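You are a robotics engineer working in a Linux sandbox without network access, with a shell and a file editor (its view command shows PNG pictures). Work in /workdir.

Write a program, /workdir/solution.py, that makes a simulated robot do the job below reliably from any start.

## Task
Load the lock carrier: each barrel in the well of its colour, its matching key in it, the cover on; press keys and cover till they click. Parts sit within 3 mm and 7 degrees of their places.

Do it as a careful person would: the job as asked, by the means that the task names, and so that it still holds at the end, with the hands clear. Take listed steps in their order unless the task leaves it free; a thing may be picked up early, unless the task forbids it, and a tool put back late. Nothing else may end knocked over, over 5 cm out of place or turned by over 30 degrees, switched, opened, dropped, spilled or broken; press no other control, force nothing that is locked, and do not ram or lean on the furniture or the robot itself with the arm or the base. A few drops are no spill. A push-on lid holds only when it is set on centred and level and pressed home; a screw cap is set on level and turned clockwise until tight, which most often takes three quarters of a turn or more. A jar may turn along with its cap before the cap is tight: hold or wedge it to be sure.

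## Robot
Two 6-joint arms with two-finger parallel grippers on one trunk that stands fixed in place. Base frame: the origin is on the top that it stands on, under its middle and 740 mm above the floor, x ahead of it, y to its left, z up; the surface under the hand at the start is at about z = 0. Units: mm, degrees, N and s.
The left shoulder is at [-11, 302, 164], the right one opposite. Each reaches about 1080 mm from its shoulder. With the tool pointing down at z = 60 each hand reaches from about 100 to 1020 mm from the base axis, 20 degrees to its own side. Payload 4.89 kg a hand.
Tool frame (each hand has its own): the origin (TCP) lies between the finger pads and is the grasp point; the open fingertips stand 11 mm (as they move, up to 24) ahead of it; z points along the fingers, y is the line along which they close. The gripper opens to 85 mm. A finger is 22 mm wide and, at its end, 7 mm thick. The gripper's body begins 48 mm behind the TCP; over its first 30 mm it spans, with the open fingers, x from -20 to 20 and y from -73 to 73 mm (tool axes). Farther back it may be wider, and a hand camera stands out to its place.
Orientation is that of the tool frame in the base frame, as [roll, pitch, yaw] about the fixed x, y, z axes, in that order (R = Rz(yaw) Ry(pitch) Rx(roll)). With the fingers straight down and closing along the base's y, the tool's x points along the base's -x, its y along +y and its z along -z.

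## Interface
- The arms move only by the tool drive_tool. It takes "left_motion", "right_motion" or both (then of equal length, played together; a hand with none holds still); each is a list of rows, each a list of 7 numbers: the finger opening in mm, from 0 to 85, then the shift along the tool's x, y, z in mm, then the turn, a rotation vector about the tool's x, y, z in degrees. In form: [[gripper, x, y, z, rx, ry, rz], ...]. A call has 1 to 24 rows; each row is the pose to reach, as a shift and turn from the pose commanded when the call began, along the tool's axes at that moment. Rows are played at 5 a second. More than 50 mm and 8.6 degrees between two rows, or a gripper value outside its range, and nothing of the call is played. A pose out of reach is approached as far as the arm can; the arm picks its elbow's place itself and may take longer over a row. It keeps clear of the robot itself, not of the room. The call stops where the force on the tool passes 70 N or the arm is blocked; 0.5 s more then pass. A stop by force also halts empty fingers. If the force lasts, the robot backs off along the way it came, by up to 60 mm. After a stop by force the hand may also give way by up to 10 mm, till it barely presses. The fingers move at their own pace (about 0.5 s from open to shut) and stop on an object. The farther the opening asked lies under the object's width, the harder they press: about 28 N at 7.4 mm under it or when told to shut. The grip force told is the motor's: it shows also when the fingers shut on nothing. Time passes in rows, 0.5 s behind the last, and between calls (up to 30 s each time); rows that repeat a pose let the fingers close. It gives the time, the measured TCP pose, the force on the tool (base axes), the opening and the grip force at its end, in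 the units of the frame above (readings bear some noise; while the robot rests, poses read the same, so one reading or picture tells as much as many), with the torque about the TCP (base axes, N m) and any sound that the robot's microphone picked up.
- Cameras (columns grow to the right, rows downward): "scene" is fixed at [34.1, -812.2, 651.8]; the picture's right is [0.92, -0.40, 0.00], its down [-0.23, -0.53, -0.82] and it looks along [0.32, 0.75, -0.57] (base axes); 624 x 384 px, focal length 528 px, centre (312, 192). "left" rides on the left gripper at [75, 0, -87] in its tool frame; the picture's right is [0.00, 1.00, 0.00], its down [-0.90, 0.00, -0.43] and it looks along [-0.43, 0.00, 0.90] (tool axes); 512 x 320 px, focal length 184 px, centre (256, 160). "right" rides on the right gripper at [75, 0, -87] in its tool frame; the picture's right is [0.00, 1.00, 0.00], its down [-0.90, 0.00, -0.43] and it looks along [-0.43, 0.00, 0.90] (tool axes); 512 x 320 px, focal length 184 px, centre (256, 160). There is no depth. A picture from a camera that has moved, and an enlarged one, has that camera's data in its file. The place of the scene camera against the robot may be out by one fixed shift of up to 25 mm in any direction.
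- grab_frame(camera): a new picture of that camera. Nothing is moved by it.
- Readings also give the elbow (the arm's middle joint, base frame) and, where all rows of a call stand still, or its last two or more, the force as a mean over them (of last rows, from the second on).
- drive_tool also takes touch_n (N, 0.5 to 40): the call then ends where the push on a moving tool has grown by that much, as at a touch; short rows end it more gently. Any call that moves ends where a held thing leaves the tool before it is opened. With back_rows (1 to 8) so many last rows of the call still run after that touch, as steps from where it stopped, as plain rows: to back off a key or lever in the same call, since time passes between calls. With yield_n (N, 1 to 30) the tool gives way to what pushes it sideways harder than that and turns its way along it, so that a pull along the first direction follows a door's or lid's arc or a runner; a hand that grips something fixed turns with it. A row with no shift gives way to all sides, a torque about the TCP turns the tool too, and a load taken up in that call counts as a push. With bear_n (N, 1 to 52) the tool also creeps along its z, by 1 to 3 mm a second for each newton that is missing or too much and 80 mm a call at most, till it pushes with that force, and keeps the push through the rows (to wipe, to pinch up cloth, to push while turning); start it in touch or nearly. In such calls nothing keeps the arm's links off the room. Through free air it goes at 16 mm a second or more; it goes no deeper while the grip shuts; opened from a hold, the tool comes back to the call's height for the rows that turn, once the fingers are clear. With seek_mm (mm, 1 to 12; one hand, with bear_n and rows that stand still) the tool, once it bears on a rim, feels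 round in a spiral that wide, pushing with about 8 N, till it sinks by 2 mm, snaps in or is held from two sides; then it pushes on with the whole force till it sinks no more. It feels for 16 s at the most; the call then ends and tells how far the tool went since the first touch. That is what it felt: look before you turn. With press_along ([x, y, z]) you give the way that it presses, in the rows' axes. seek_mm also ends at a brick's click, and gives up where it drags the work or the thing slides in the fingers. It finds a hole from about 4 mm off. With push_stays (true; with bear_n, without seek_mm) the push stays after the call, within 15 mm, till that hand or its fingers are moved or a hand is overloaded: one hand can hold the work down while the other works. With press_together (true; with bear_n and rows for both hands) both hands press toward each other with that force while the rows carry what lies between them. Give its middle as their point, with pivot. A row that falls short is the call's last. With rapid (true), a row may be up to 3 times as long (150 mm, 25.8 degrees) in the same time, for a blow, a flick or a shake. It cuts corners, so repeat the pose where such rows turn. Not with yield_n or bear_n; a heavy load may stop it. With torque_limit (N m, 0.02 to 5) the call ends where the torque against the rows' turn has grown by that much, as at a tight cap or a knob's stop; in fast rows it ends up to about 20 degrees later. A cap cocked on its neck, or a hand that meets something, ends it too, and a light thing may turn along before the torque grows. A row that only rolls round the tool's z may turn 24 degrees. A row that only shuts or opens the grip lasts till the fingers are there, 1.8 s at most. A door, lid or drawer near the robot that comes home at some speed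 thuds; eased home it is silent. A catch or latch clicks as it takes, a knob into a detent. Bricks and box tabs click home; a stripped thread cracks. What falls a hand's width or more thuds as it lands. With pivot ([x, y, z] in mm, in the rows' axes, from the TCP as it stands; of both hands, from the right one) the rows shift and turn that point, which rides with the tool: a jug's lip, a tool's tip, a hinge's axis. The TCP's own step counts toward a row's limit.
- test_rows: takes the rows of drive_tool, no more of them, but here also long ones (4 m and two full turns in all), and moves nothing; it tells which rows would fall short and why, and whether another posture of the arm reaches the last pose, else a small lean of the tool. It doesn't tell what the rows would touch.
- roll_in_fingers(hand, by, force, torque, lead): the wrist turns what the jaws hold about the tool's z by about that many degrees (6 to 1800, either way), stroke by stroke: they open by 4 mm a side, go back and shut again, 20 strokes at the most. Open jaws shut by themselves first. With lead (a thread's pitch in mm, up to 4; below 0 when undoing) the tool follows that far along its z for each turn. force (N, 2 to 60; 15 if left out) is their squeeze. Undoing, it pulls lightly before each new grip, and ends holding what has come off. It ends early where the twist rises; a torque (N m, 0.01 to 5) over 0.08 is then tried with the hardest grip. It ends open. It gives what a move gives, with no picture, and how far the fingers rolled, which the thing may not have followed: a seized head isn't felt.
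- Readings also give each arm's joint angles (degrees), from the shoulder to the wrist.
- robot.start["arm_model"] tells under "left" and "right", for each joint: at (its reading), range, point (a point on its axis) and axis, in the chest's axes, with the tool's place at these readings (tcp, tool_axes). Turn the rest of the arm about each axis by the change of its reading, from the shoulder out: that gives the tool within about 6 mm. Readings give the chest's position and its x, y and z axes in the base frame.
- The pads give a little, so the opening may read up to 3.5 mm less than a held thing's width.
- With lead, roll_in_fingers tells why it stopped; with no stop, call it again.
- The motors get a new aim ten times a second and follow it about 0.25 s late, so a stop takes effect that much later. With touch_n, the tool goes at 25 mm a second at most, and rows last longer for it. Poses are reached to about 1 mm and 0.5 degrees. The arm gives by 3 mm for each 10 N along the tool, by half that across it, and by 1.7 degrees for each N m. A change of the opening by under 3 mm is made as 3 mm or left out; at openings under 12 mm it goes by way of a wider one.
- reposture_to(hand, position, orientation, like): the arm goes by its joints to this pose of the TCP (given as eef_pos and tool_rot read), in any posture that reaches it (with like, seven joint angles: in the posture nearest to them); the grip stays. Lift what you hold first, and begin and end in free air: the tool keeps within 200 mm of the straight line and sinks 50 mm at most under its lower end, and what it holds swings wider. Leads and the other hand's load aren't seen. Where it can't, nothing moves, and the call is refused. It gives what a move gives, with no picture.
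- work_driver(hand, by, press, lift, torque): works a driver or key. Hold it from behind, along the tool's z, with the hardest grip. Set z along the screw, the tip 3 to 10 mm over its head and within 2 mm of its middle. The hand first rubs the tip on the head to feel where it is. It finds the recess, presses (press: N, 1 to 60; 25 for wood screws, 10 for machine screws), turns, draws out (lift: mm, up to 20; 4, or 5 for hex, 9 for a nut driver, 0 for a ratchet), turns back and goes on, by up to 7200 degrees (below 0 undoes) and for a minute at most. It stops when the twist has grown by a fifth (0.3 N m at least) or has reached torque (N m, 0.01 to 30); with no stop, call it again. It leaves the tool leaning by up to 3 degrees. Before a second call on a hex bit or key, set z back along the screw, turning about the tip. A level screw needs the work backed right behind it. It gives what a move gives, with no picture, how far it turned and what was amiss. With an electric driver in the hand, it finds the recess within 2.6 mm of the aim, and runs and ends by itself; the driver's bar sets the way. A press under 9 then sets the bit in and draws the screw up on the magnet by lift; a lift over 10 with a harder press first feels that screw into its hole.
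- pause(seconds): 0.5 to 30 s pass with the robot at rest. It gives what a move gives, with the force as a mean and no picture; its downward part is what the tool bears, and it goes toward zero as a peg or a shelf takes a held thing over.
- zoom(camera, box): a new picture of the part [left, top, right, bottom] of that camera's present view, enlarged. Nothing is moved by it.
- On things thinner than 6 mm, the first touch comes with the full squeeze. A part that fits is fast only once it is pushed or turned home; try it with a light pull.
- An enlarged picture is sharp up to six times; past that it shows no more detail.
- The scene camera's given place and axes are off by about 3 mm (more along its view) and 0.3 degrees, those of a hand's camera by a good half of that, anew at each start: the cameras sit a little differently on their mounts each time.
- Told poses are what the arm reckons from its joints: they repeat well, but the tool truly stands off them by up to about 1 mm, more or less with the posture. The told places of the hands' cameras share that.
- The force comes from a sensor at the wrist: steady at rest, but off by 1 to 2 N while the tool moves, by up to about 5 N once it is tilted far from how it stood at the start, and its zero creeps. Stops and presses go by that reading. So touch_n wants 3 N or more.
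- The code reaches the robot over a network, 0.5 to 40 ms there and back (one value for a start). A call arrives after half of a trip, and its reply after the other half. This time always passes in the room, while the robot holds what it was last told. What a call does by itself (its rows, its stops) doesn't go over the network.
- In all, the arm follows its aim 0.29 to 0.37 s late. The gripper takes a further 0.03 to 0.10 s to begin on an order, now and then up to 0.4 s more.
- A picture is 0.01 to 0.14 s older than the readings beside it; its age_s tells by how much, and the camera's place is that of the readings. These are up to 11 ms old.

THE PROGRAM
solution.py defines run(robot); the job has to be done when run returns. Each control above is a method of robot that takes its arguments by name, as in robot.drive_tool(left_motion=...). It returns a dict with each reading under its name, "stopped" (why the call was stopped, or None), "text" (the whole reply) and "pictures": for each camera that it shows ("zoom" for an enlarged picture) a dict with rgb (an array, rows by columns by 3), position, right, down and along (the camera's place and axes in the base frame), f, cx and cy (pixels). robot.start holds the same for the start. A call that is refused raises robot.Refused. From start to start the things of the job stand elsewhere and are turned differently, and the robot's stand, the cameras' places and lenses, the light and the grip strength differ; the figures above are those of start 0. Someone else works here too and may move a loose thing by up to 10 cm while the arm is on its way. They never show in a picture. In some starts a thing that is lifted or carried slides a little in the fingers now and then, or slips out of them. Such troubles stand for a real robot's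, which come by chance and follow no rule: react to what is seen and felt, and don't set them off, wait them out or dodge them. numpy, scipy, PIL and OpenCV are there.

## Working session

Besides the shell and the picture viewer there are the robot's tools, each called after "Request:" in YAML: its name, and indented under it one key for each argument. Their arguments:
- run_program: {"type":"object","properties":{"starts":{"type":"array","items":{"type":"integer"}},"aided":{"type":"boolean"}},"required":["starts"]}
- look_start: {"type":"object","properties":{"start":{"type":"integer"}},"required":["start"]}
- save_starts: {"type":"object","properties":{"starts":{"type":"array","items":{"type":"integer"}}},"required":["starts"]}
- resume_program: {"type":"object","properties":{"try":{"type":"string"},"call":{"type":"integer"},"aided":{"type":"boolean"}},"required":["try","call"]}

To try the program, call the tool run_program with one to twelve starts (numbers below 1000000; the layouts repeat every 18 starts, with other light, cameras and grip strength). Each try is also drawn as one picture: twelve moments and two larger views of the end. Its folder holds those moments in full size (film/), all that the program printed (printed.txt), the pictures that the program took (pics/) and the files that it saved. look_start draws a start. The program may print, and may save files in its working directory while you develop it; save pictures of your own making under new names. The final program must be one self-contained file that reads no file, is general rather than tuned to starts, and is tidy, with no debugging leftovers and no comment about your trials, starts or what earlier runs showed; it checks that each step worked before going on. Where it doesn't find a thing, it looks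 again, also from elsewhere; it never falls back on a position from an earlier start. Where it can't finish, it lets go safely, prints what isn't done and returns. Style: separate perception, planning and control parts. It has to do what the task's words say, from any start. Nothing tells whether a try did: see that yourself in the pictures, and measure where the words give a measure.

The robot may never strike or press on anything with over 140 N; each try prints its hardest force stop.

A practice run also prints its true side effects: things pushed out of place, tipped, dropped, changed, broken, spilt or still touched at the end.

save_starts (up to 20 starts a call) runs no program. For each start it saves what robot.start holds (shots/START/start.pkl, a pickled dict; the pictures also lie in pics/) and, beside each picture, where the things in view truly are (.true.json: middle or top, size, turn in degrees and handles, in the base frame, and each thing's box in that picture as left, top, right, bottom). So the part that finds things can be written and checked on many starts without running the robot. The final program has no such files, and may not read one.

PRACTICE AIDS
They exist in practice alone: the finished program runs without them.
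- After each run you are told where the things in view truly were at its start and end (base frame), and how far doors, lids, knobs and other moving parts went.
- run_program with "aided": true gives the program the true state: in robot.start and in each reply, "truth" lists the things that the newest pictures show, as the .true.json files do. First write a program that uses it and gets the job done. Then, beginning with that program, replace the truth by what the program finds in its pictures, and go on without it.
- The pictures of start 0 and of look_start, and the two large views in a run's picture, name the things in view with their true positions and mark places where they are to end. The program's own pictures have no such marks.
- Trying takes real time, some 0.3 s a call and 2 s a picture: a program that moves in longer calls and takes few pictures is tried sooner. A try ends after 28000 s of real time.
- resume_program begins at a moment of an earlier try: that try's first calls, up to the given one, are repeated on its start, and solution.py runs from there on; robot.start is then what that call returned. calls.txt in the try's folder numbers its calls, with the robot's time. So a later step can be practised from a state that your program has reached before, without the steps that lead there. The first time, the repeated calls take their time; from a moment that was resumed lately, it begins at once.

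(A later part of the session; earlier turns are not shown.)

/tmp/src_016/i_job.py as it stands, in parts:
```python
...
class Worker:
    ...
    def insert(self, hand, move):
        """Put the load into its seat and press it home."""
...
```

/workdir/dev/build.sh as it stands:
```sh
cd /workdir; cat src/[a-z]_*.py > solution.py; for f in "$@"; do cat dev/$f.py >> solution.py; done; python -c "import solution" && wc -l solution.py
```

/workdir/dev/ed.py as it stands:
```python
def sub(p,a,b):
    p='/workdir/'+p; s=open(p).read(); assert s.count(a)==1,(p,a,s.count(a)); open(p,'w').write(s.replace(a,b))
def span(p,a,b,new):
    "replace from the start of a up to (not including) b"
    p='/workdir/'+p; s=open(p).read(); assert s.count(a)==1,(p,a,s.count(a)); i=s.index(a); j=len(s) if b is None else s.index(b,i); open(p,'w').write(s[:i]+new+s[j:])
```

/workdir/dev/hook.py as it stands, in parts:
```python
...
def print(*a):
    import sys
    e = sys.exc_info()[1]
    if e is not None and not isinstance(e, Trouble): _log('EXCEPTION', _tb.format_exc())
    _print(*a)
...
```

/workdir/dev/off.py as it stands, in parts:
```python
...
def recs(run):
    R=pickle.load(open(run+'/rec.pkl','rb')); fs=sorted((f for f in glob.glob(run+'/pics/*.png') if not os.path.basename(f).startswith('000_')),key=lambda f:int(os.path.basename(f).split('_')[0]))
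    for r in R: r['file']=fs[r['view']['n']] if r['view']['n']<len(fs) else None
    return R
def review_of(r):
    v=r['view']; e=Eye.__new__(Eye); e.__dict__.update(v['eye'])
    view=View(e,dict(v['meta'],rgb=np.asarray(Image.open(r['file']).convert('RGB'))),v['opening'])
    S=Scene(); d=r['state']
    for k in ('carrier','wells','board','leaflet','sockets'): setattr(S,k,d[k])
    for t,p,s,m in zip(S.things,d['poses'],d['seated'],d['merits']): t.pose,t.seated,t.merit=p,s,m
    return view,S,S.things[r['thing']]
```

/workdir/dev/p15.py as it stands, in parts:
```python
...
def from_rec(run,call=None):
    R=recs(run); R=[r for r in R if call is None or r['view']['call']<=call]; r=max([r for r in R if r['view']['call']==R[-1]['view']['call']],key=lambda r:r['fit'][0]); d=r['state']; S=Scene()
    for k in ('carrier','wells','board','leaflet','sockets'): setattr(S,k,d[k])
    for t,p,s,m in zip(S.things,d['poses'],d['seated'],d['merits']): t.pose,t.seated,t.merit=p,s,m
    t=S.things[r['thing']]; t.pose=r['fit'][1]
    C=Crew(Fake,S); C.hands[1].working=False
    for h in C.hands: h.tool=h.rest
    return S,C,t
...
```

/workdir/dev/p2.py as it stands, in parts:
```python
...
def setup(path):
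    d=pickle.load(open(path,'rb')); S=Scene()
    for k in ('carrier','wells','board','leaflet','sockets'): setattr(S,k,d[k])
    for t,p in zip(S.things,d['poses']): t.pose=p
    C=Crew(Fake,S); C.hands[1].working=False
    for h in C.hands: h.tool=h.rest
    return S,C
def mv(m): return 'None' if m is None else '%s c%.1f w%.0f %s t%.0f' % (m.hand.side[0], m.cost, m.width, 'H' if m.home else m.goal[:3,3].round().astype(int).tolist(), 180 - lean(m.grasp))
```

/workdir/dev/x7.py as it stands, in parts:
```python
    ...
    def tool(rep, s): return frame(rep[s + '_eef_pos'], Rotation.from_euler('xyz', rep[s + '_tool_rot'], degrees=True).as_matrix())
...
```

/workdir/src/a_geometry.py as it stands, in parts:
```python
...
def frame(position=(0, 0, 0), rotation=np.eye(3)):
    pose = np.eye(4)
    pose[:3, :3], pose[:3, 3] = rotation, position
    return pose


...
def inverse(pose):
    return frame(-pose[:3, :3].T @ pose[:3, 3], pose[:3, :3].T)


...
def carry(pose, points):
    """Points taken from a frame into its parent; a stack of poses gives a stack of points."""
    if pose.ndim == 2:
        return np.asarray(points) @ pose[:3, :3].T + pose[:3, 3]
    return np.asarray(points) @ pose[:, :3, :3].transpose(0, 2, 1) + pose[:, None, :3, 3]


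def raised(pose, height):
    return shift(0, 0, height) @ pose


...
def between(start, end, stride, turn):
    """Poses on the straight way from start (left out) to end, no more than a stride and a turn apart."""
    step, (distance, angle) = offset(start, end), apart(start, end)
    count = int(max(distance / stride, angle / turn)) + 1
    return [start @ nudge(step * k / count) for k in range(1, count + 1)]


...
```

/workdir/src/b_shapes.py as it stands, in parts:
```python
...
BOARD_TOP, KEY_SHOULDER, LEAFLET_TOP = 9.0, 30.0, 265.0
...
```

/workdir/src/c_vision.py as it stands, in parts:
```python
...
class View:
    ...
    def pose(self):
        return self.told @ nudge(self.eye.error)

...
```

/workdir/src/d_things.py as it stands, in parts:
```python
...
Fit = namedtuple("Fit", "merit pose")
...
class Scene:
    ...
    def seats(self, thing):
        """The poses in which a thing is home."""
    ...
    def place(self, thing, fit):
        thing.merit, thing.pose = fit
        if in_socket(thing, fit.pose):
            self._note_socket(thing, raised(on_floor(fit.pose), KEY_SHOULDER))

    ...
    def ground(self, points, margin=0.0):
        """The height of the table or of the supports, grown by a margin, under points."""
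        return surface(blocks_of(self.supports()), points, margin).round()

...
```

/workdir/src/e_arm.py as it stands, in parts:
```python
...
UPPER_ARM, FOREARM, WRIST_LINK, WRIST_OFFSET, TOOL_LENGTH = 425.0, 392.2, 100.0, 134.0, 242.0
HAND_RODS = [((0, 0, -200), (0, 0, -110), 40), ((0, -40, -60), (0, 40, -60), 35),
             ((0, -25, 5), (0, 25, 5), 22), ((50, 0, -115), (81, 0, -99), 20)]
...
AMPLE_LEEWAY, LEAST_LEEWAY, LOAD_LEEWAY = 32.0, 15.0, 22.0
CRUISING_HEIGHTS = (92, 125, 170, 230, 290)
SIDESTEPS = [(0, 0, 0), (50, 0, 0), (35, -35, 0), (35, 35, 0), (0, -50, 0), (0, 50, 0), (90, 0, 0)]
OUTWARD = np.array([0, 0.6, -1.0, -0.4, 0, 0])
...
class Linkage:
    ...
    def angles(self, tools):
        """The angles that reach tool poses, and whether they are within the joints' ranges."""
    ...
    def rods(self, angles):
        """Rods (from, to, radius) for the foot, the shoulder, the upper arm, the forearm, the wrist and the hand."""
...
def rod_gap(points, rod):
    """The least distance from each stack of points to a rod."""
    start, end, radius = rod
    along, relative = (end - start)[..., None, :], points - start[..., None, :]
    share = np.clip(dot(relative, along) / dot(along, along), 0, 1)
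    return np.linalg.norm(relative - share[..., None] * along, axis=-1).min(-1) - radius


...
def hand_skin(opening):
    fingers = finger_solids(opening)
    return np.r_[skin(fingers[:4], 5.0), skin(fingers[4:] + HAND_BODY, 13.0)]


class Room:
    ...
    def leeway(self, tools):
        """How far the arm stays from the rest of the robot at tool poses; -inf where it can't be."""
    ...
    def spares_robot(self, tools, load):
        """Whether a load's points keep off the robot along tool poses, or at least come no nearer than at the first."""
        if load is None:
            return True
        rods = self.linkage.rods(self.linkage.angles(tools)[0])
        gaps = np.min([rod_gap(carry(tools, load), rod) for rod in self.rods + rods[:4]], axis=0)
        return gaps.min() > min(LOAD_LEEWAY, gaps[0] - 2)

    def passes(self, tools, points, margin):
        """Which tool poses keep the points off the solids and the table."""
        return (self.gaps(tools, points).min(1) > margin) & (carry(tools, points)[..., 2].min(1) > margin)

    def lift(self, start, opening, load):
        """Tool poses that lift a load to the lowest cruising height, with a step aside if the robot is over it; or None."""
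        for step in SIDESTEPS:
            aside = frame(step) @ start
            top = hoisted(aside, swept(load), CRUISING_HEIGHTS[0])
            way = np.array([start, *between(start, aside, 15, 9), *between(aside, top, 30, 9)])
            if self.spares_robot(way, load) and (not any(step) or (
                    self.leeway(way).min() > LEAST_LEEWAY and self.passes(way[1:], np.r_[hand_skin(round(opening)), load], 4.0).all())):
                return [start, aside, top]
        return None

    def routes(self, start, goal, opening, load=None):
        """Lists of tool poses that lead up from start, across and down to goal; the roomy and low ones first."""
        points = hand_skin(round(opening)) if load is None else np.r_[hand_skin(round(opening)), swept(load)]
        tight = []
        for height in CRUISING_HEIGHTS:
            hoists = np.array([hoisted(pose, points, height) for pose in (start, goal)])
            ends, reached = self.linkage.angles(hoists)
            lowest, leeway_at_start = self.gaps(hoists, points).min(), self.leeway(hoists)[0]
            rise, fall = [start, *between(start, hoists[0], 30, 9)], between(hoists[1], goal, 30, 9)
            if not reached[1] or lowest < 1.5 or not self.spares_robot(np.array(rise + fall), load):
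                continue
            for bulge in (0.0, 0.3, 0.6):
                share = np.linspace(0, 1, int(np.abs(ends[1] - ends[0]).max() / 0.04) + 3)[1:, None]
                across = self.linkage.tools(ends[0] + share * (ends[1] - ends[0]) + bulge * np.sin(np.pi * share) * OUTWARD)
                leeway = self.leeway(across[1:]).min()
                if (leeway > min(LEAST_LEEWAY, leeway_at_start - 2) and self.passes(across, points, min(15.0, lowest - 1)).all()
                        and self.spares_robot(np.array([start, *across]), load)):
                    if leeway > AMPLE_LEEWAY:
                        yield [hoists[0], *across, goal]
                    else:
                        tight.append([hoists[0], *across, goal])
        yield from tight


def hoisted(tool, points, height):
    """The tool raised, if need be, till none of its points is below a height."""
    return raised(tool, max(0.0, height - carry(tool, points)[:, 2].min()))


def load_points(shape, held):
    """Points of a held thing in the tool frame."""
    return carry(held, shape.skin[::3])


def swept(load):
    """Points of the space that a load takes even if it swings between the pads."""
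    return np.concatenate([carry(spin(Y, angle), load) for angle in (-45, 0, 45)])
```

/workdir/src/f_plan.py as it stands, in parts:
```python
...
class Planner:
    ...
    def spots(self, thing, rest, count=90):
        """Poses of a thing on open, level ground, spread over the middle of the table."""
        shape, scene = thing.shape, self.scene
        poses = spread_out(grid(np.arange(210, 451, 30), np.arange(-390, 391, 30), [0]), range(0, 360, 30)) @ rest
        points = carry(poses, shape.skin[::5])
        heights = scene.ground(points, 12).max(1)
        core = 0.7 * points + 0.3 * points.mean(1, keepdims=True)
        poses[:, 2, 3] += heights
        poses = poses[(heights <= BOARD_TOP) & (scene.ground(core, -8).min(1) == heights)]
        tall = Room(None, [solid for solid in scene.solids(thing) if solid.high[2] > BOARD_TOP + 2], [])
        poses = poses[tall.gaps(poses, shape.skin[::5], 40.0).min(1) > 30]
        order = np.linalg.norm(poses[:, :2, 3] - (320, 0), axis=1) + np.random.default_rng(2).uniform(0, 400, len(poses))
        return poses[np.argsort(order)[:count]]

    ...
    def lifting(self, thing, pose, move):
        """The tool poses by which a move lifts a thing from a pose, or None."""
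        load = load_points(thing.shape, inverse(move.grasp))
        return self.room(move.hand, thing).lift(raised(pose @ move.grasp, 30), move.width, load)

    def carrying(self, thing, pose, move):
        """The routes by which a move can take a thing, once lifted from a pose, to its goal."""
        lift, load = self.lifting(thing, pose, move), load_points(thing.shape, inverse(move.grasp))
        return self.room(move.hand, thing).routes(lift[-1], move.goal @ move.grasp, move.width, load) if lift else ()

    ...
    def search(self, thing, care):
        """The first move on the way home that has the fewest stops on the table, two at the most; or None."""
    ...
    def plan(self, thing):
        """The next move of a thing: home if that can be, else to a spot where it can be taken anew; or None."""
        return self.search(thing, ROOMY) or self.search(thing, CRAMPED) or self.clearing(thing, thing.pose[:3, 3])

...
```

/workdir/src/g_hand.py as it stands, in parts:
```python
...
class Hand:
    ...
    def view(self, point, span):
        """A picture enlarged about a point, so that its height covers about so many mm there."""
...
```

```bash
cd /workdir && cat dev/p2.py | head -30; cat > dev/p22.py <<'E'
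__name__='x'
exec(open('/workdir/dev/p15.py').read())
run='runs/027_start173'
S,C,t=from_rec(run,463); P=C.planner
r=[r for r in recs(run) if r['view']['call']==463][-1]; view,_,_=review_of(r)
h=C.hands[0]; h.tool=view.tool
m=P.plan(t); print(mv(m)); tool=t.pose@m.grasp
print('tool',tool.round(2)); print('look tool', view.tool.round(2))
room=P.room(h,t); load=load_points(t.shape,inverse(m.grasp))
lift=P.lifting(t,t.pose,m)
for p in [tool,*lift]:
    ang=h.linkage.angles(p[None])[0]; rods=h.linkage.rods(ang)
    print(p[:3,3].round(0),np.degrees(ang).round(0),'leeway',room.leeway(p[None]).round(0),'load gaps',[int(rod_gap(carry(p[None],load),rod)[0]) for rod in rods[:5]],
      'hand gaps',[int(rod_gap(carry(p[None],hand_skin(70)),rod)[0]) for rod in rods[:4]])
    print('   shoulder',rods[1][1].round(0),'elbow',rods[2][1].round(0),'wrist',rods[4][0].round(0),rods[4][1].round(0),rods[5][1].round(0))
E
python dev/p22.py
```

```text
exec(open('/workdir/dev/off.py').read())
import pickle
class Fake: start=pickle.load(open('/workdir/shots/0/start.pkl','rb'))
def setup(path):
    d=pickle.load(open(path,'rb')); S=Scene()
    for k in ('carrier','wells','board','leaflet','sockets'): setattr(S,k,d[k])
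    for t,p in zip(S.things,d['poses']): t.pose=p
    C=Crew(Fake,S); C.hands[1].working=False
    for h in C.hands: h.tool=h.rest
    return S,C
def mv(m): return 'None' if m is None else '%s c%.1f w%.0f %s t%.0f' % (m.hand.side[0], m.cost, m.width, 'H' if m.home else m.goal[:3,3].round().astype(int).tolist(), 180 - lean(m.grasp))
l c10.4 w70 H t15
tool [[-1.3000e-01 -8.6000e-01 -4.9000e-01  2.6421e+02]
 [-2.2000e-01  5.1000e-01 -8.3000e-01  2.5286e+02]
 [ 9.7000e-01  0.0000e+00 -2.6000e-01  3.9320e+01]
 [ 0.0000e+00  0.0000e+00  0.0000e+00  1.0000e+00]]
look tool [[-1.3000e-01 -8.6000e-01 -4.8000e-01  3.0091e+02]
 [-2.2000e-01  5.0000e-01 -8.4000e-01  3.1614e+02]
 [ 9.7000e-01 -0.0000e+00 -2.6000e-01  6.0420e+01]
 [ 0.0000e+00  0.0000e+00  0.0000e+00  1.0000e+00]]
[264. 253.  39.] [[ 30.  19. 142.  87. -28.  -8.]] leeway [67.] load gaps [86, 34, 50, 282, 215] hand gaps [123, 66, 81, 103]
   shoulder [[135. 293. 164.]] elbow [[244. 373. 567.]] wrist [[290. 555. 197.]] [[358. 439. 197.]] [[383. 454. 102.]]
[264. 253.  69.] [[ 30.  13. 141.  81. -28.  -8.]] leeway [50.] load gaps [86, 5, 22, 282, 215] hand gaps [123, 45, 61, 103]
   shoulder [[135. 293. 164.]] elbow [[208. 351. 579.]] wrist [[290. 555. 227.]] [[358. 439. 227.]] [[383. 454. 132.]]
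[299. 218.  69.] [[ 22.  16. 136.  81. -36. -11.]] leeway [95.] load gaps [135, 38, 58, 296, 215] hand gaps [170, 90, 108, 108]
   shoulder [[115. 283. 164.]] elbow [[218. 339. 573.]] wrist [[339. 532. 226.]] [[389. 407. 226.]] [[418. 419. 132.]]
[299. 218. 181.] [[ 22.  -0. 130.  58. -36. -11.]] leeway [81.] load gaps [135, 9, 31, 284, 215] hand gaps [171, 78, 92, 108]
   shoulder [[115. 283. 164.]] elbow [[109. 295. 589.]] wrist [[339. 532. 338.]] [[389. 407. 338.]] [[418. 419. 243.]]
```

```bash
cd /workdir && cat dev/p6.py; cat > /tmp/e1.py <<'E'
import sys; sys.path.insert(0,'/workdir/dev')
from ed import *
span('src/e_arm.py','    def lift(self','    def routes(', '''    def lift(self, start, opening, load):
        """Tool poses that lift a load clear, step aside if the robot is over it, and go on to cruising height; or None."""
        for rise, step in itertools.product(FIRST_RISES, SIDESTEPS):
            clear = raised(start, rise)
            aside = frame(step) @ clear
            top = hoisted(aside, swept(load), CRUISING_HEIGHTS[0])
            way = np.array([start, clear, *between(clear, aside, 15, 9), *between(aside, top, 30, 9)])
            if self.spares_robot(way, load) and (not any(step) or (
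                    self.leeway(way).min() > LEAST_LEEWAY and self.passes(way[2:], np.r_[hand_skin(round(opening)), load], 4.0).all())):
                return [clear, aside, top]
        return None

''')
sub('src/e_arm.py','SIDESTEPS = [','FIRST_RISES = (30, 16)\nSIDESTEPS = [')
sub('src/f_plan.py','.lift(raised(pose @ move.grasp, 30), move.width, load)','.lift(pose @ move.grasp, move.width, load)')
E
python /tmp/e1.py; ls runs/*/scene.pkl | wc -l; python - <<'E'
import glob,re
d={}
for f in sorted(glob.glob('/workdir/runs/*/scene.pkl')):
    d[int(re.search(r'start(\d+)',f).group(1))%18]=f
print(' '.join(d[k] for k in sorted(d))); print(sorted(d))
open('/workdir/dev/scenes.txt','w').write('\n'.join(d[k] for k in sorted(d))+'\n')
E
```

```text
exec(open('/workdir/dev/p2.py').read())
for f in sys.argv[1:]:
    S,C=setup(f); P=C.planner; out=[]
    for t in S.things:
        if t.pose is None: out.append('?'); 
        else:
            S.place(t,Fit(1,t.pose)); seq=[]
            for _ in range(3):
                t0=time.time(); m=P.plan(t); seq.append(mv(m)+(' (%.0fs)'%(time.time()-t0) if time.time()-t0>3 else ''))
                if m is None or m.home: break
                t.pose=m.goal
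            out.append(' > '.join(seq))
        t.pose=S.seats(t)[0]; t.seated=True
    print(f,' | '.join(out),flush=True)
38
/workdir/runs/026_start144/scene.pkl /workdir/runs/019_start109/scene.pkl /workdir/runs/026_start146/scene.pkl /workdir/runs/024_start129/scene.pkl /workdir/runs/027_start166/scene.pkl /workdir/runs/017_start5/scene.pkl /workdir/runs/019_start114/scene.pkl /workdir/runs/024_start133/scene.pkl /workdir/runs/024_start134/scene.pkl /workdir/runs/024_start135/scene.pkl /workdir/runs/017_start10/scene.pkl /workdir/runs/027_start173/scene.pkl /workdir/runs/019_start102/scene.pkl /workdir/runs/019_start103/scene.pkl /workdir/runs/024_start140/scene.pkl /workdir/runs/019_start105/scene.pkl /workdir/runs/024_start142/scene.pkl /workdir/runs/024_start143/scene.pkl
[0, 1, 2, 3, 4, 5, 6, 7, 8, 9, 10, 11, 12, 13, 14, 15, 16, 17]
```

```bash
cd /workdir && cat > dev/p23.py <<'E'
# cover plans with the least gap between the load and the robot
exec(open('/workdir/dev/p2.py').read())
for f in sys.argv[1:]:
    S,C=setup(f); P=C.planner
    for t in S.things[:-1]:
        if t.pose is not None: S.place(t,Fit(1,t.pose))
        t.pose=S.seats(t)[0]; t.seated=True
    t=S.things[-1]; seq=[]
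    for _ in range(4):
        t0=time.time(); m=P.plan(t); s=mv(m)+' (%.0fs)'%(time.time()-t0)
        if m is not None:
            room=P.room(m.hand,t); load=load_points(t.shape,inverse(m.grasp)); lift=P.lifting(t,t.pose,m)
            W=[t.pose@m.grasp]
            for p in lift+next(P.carrying(t,t.pose,m)): W+=between(W[-1],p,10,3)
            W=np.array(W); rods=m.hand.linkage.rods(m.hand.linkage.angles(W)[0])
            g=np.min([rod_gap(carry(W,load),rod) for rod in room.rods+rods[:4]],axis=0)
            s+=' gap %.0f/%.0f lift %s'%(g[0],g.min(),(lift[1]-W[0])[:3,3].round().astype(int).tolist())
        seq.append(s)
        if m is None or m.home: break
        t.pose=m.goal
    print(f[-22:-10],' > '.join(seq),flush=True)
E
(head -9 dev/scenes.txt | OMP_NUM_THREADS=1 xargs python dev/p23.py > /tmp/a.txt 2>&1 &  tail -9 dev/scenes.txt | OMP_NUM_THREADS=1 xargs python dev/p23.py > /tmp/b.txt 2>&1; wait); cat /tmp/a.txt /tmp/b.txt
```

```text
026_start144 l c10.1 w70 [420, 330, 0] t45 (5s) gap 167/82 lift [0, 0, 30] > l c1.9 w14 H t0 (1s) gap 180/141 lift [0, 0, 30]
019_start109 l c10.5 w70 [300, 360, 0] t45 (5s) gap 118/49 lift [0, 0, 30] > l c2.2 w14 H t0 (1s) gap 57/25 lift [0, 0, 30]
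026_start146 l c1.9 w14 H t0 (1s) gap 125/103 lift [0, 0, 30]
024_start129 l c10.8 w70 [300, 150, 9] t45 (5s) gap 68/61 lift [0, 0, 30] > l c1.9 w14 H t0 (1s) gap 173/153 lift [0, 0, 30]
027_start166 l c10.1 w70 [390, 300, 0] t45 (5s) gap 160/66 lift [0, 0, 30] > l c2.2 w14 H t0 (1s) gap 160/141 lift [0, 0, 30]
s/017_start5 l c12.1 w70 H t15 (1s) gap 75/34 lift [0, 0, 30]
019_start114 l c10.7 w70 [330, 180, 9] t45 (6s) gap 127/68 lift [0, 0, 30] > l c1.9 w14 H t0 (1s) gap 169/147 lift [0, 0, 30]
024_start133 l c10.3 w70 [330, 180, 9] t45 (5s) gap 155/69 lift [0, 0, 30] > l c1.8 w14 H t0 (1s) gap 169/150 lift [0, 0, 30]
024_start134 l c12.2 w70 H t15 (1s) gap 72/27 lift [0, 0, 30]
024_start135 l c10.5 w70 [390, 300, 0] t45 (5s) gap 114/66 lift [0, 0, 30] > l c2.0 w14 H t0 (1s) gap 160/121 lift [0, 0, 30]
/017_start10 l c1.9 w14 H t0 (1s) gap 128/102 lift [0, 0, 30]
027_start173 r c11.3 w70 [277, 170, 37] t90 (10s) gap 52/39 lift [50, 0, 30] > l c12.4 w70 H t15 (1s) gap 60/38 lift [50, 0, 30]
019_start102 l c12.4 w70 [300, 180, 9] t75 (4s) gap 60/38 lift [50, 0, 30] > l c2.1 w14 H t0 (1s) gap 147/101 lift [0, 0, 30]
019_start103 l c10.4 w70 [330, 180, 9] t45 (5s) gap 121/69 lift [0, 0, 30] > l c1.7 w14 H t0 (1s) gap 169/150 lift [0, 0, 30]
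024_start140 l c12.3 w70 [330, 180, 9] t75 (5s) gap 123/74 lift [0, 0, 30] > l c2.1 w14 H t0 (1s) gap 164/150 lift [0, 0, 30]
019_start105 l c10.6 w70 [300, 390, 0] t45 (5s) gap 46/30 lift [0, 0, 30] > l c2.2 w14 H t0 (1s) gap 53/48 lift [50, 0, 30]
024_start142 l c10.4 w70 [330, 180, 9] t45 (5s) gap 139/69 lift [0, 0, 30] > l c1.8 w14 H t0 (1s) gap 169/115 lift [0, 0, 30]
024_start143 l c12.1 w70 H t15 (1s) gap 129/94 lift [0, 0, 30]
```

```bash
cd /workdir && cat > /tmp/e1.py <<'E'
import sys; sys.path.insert(0,'/workdir/dev')
from ed import *
sub('src/f_plan.py','''        poses = poses[(heights <= BOARD_TOP) & (scene.ground(core, -8).min(1) == heights)]
''','''        from_arms = np.min([np.linalg.norm((points - hand.linkage.base)[..., :2], axis=2).min(1) for hand in self.hands], axis=0)
        poses = poses[(heights <= BOARD_TOP) & (scene.ground(core, -8).min(1) == heights) & (from_arms > SHOULDER_SWING)]
''')
sub('src/f_plan.py','"""Poses of a thing on open, level ground, spread over the middle of the table."""','"""Poses of a thing on open, level ground, spread over the middle of the table and not under a shoulder."""')
sub('src/e_arm.py','HAND_RODS = [','SHOULDER_SWING = 210.0\nHAND_RODS = [')
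E
python /tmp/e1.py; (head -9 dev/scenes.txt | OMP_NUM_THREADS=1 xargs python dev/p23.py > /tmp/a.txt 2>&1 &  tail -9 dev/scenes.txt | OMP_NUM_THREADS=1 xargs python dev/p23.py > /tmp/b.txt 2>&1; wait); cat /tmp/a.txt /tmp/b.txt
```

```text
026_start144 l c10.2 w70 [390, 330, 0] t45 (5s) gap 167/50 lift [0, 0, 30] > l c2.0 w14 H t0 (1s) gap 150/129 lift [0, 0, 30]
019_start109 l c10.6 w70 [390, 360, 0] t45 (4s) gap 118/111 lift [0, 0, 30] > l c2.1 w14 H t0 (1s) gap 147/70 lift [0, 0, 30]
026_start146 l c1.9 w14 H t0 (1s) gap 125/103 lift [0, 0, 30]
024_start129 l c10.9 w70 [330, 180, 9] t45 (4s) gap 68/63 lift [0, 0, 30] > l c1.8 w14 H t0 (1s) gap 169/150 lift [0, 0, 30]
027_start166 l c10.1 w70 [390, 300, 0] t45 (4s) gap 160/66 lift [0, 0, 30] > l c2.2 w14 H t0 (1s) gap 160/141 lift [0, 0, 30]
s/017_start5 l c12.1 w70 H t15 (1s) gap 75/34 lift [0, 0, 30]
019_start114 l c10.7 w70 [330, 180, 9] t45 (4s) gap 127/68 lift [0, 0, 30] > l c1.9 w14 H t0 (1s) gap 169/147 lift [0, 0, 30]
024_start133 l c10.3 w70 [330, 180, 9] t45 (4s) gap 155/69 lift [0, 0, 30] > l c1.8 w14 H t0 (1s) gap 169/150 lift [0, 0, 30]
024_start134 l c12.2 w70 H t15 (1s) gap 72/27 lift [0, 0, 30]
024_start135 l c10.4 w70 [330, 210, 9] t45 (4s) gap 114/42 lift [0, 0, 30] > l c1.9 w14 H t0 (1s) gap 148/121 lift [0, 0, 30]
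/017_start10 l c1.9 w14 H t0 (1s) gap 128/102 lift [0, 0, 30]
027_start173 r c11.2 w70 [240, 134, 37] t90 (16s) gap 52/39 lift [50, 0, 30] > r c12.5 w70 [240, 180, 9] t60 (4s) gap 146/100 lift [0, 0, 30] > l c1.9 w14 H t0 (1s) gap 143/127 lift [0, 0, 30]
019_start102 l c12.4 w70 [300, 180, 9] t75 (4s) gap 60/38 lift [50, 0, 30] > l c2.1 w14 H t0 (1s) gap 147/101 lift [0, 0, 30]
019_start103 l c10.4 w70 [330, 180, 9] t45 (4s) gap 121/69 lift [0, 0, 30] > l c1.7 w14 H t0 (1s) gap 169/150 lift [0, 0, 30]
024_start140 l c12.3 w70 [330, 180, 9] t75 (4s) gap 123/74 lift [0, 0, 30] > l c2.1 w14 H t0 (1s) gap 164/150 lift [0, 0, 30]
019_start105 l c10.8 w70 [390, 390, 0] t45 (3s) gap 46/46 lift [0, 0, 30] > l c2.1 w14 H t0 (1s) gap 140/95 lift [0, 0, 30]
024_start142 l c10.4 w70 [330, 180, 9] t45 (4s) gap 139/69 lift [0, 0, 30] > l c1.8 w14 H t0 (1s) gap 169/115 lift [0, 0, 30]
024_start143 l c12.1 w70 H t15 (1s) gap 129/94 lift [0, 0, 30]
```

```bash
cd /workdir && sh dev/build.sh hook
```

```text
2341 solution.py
```

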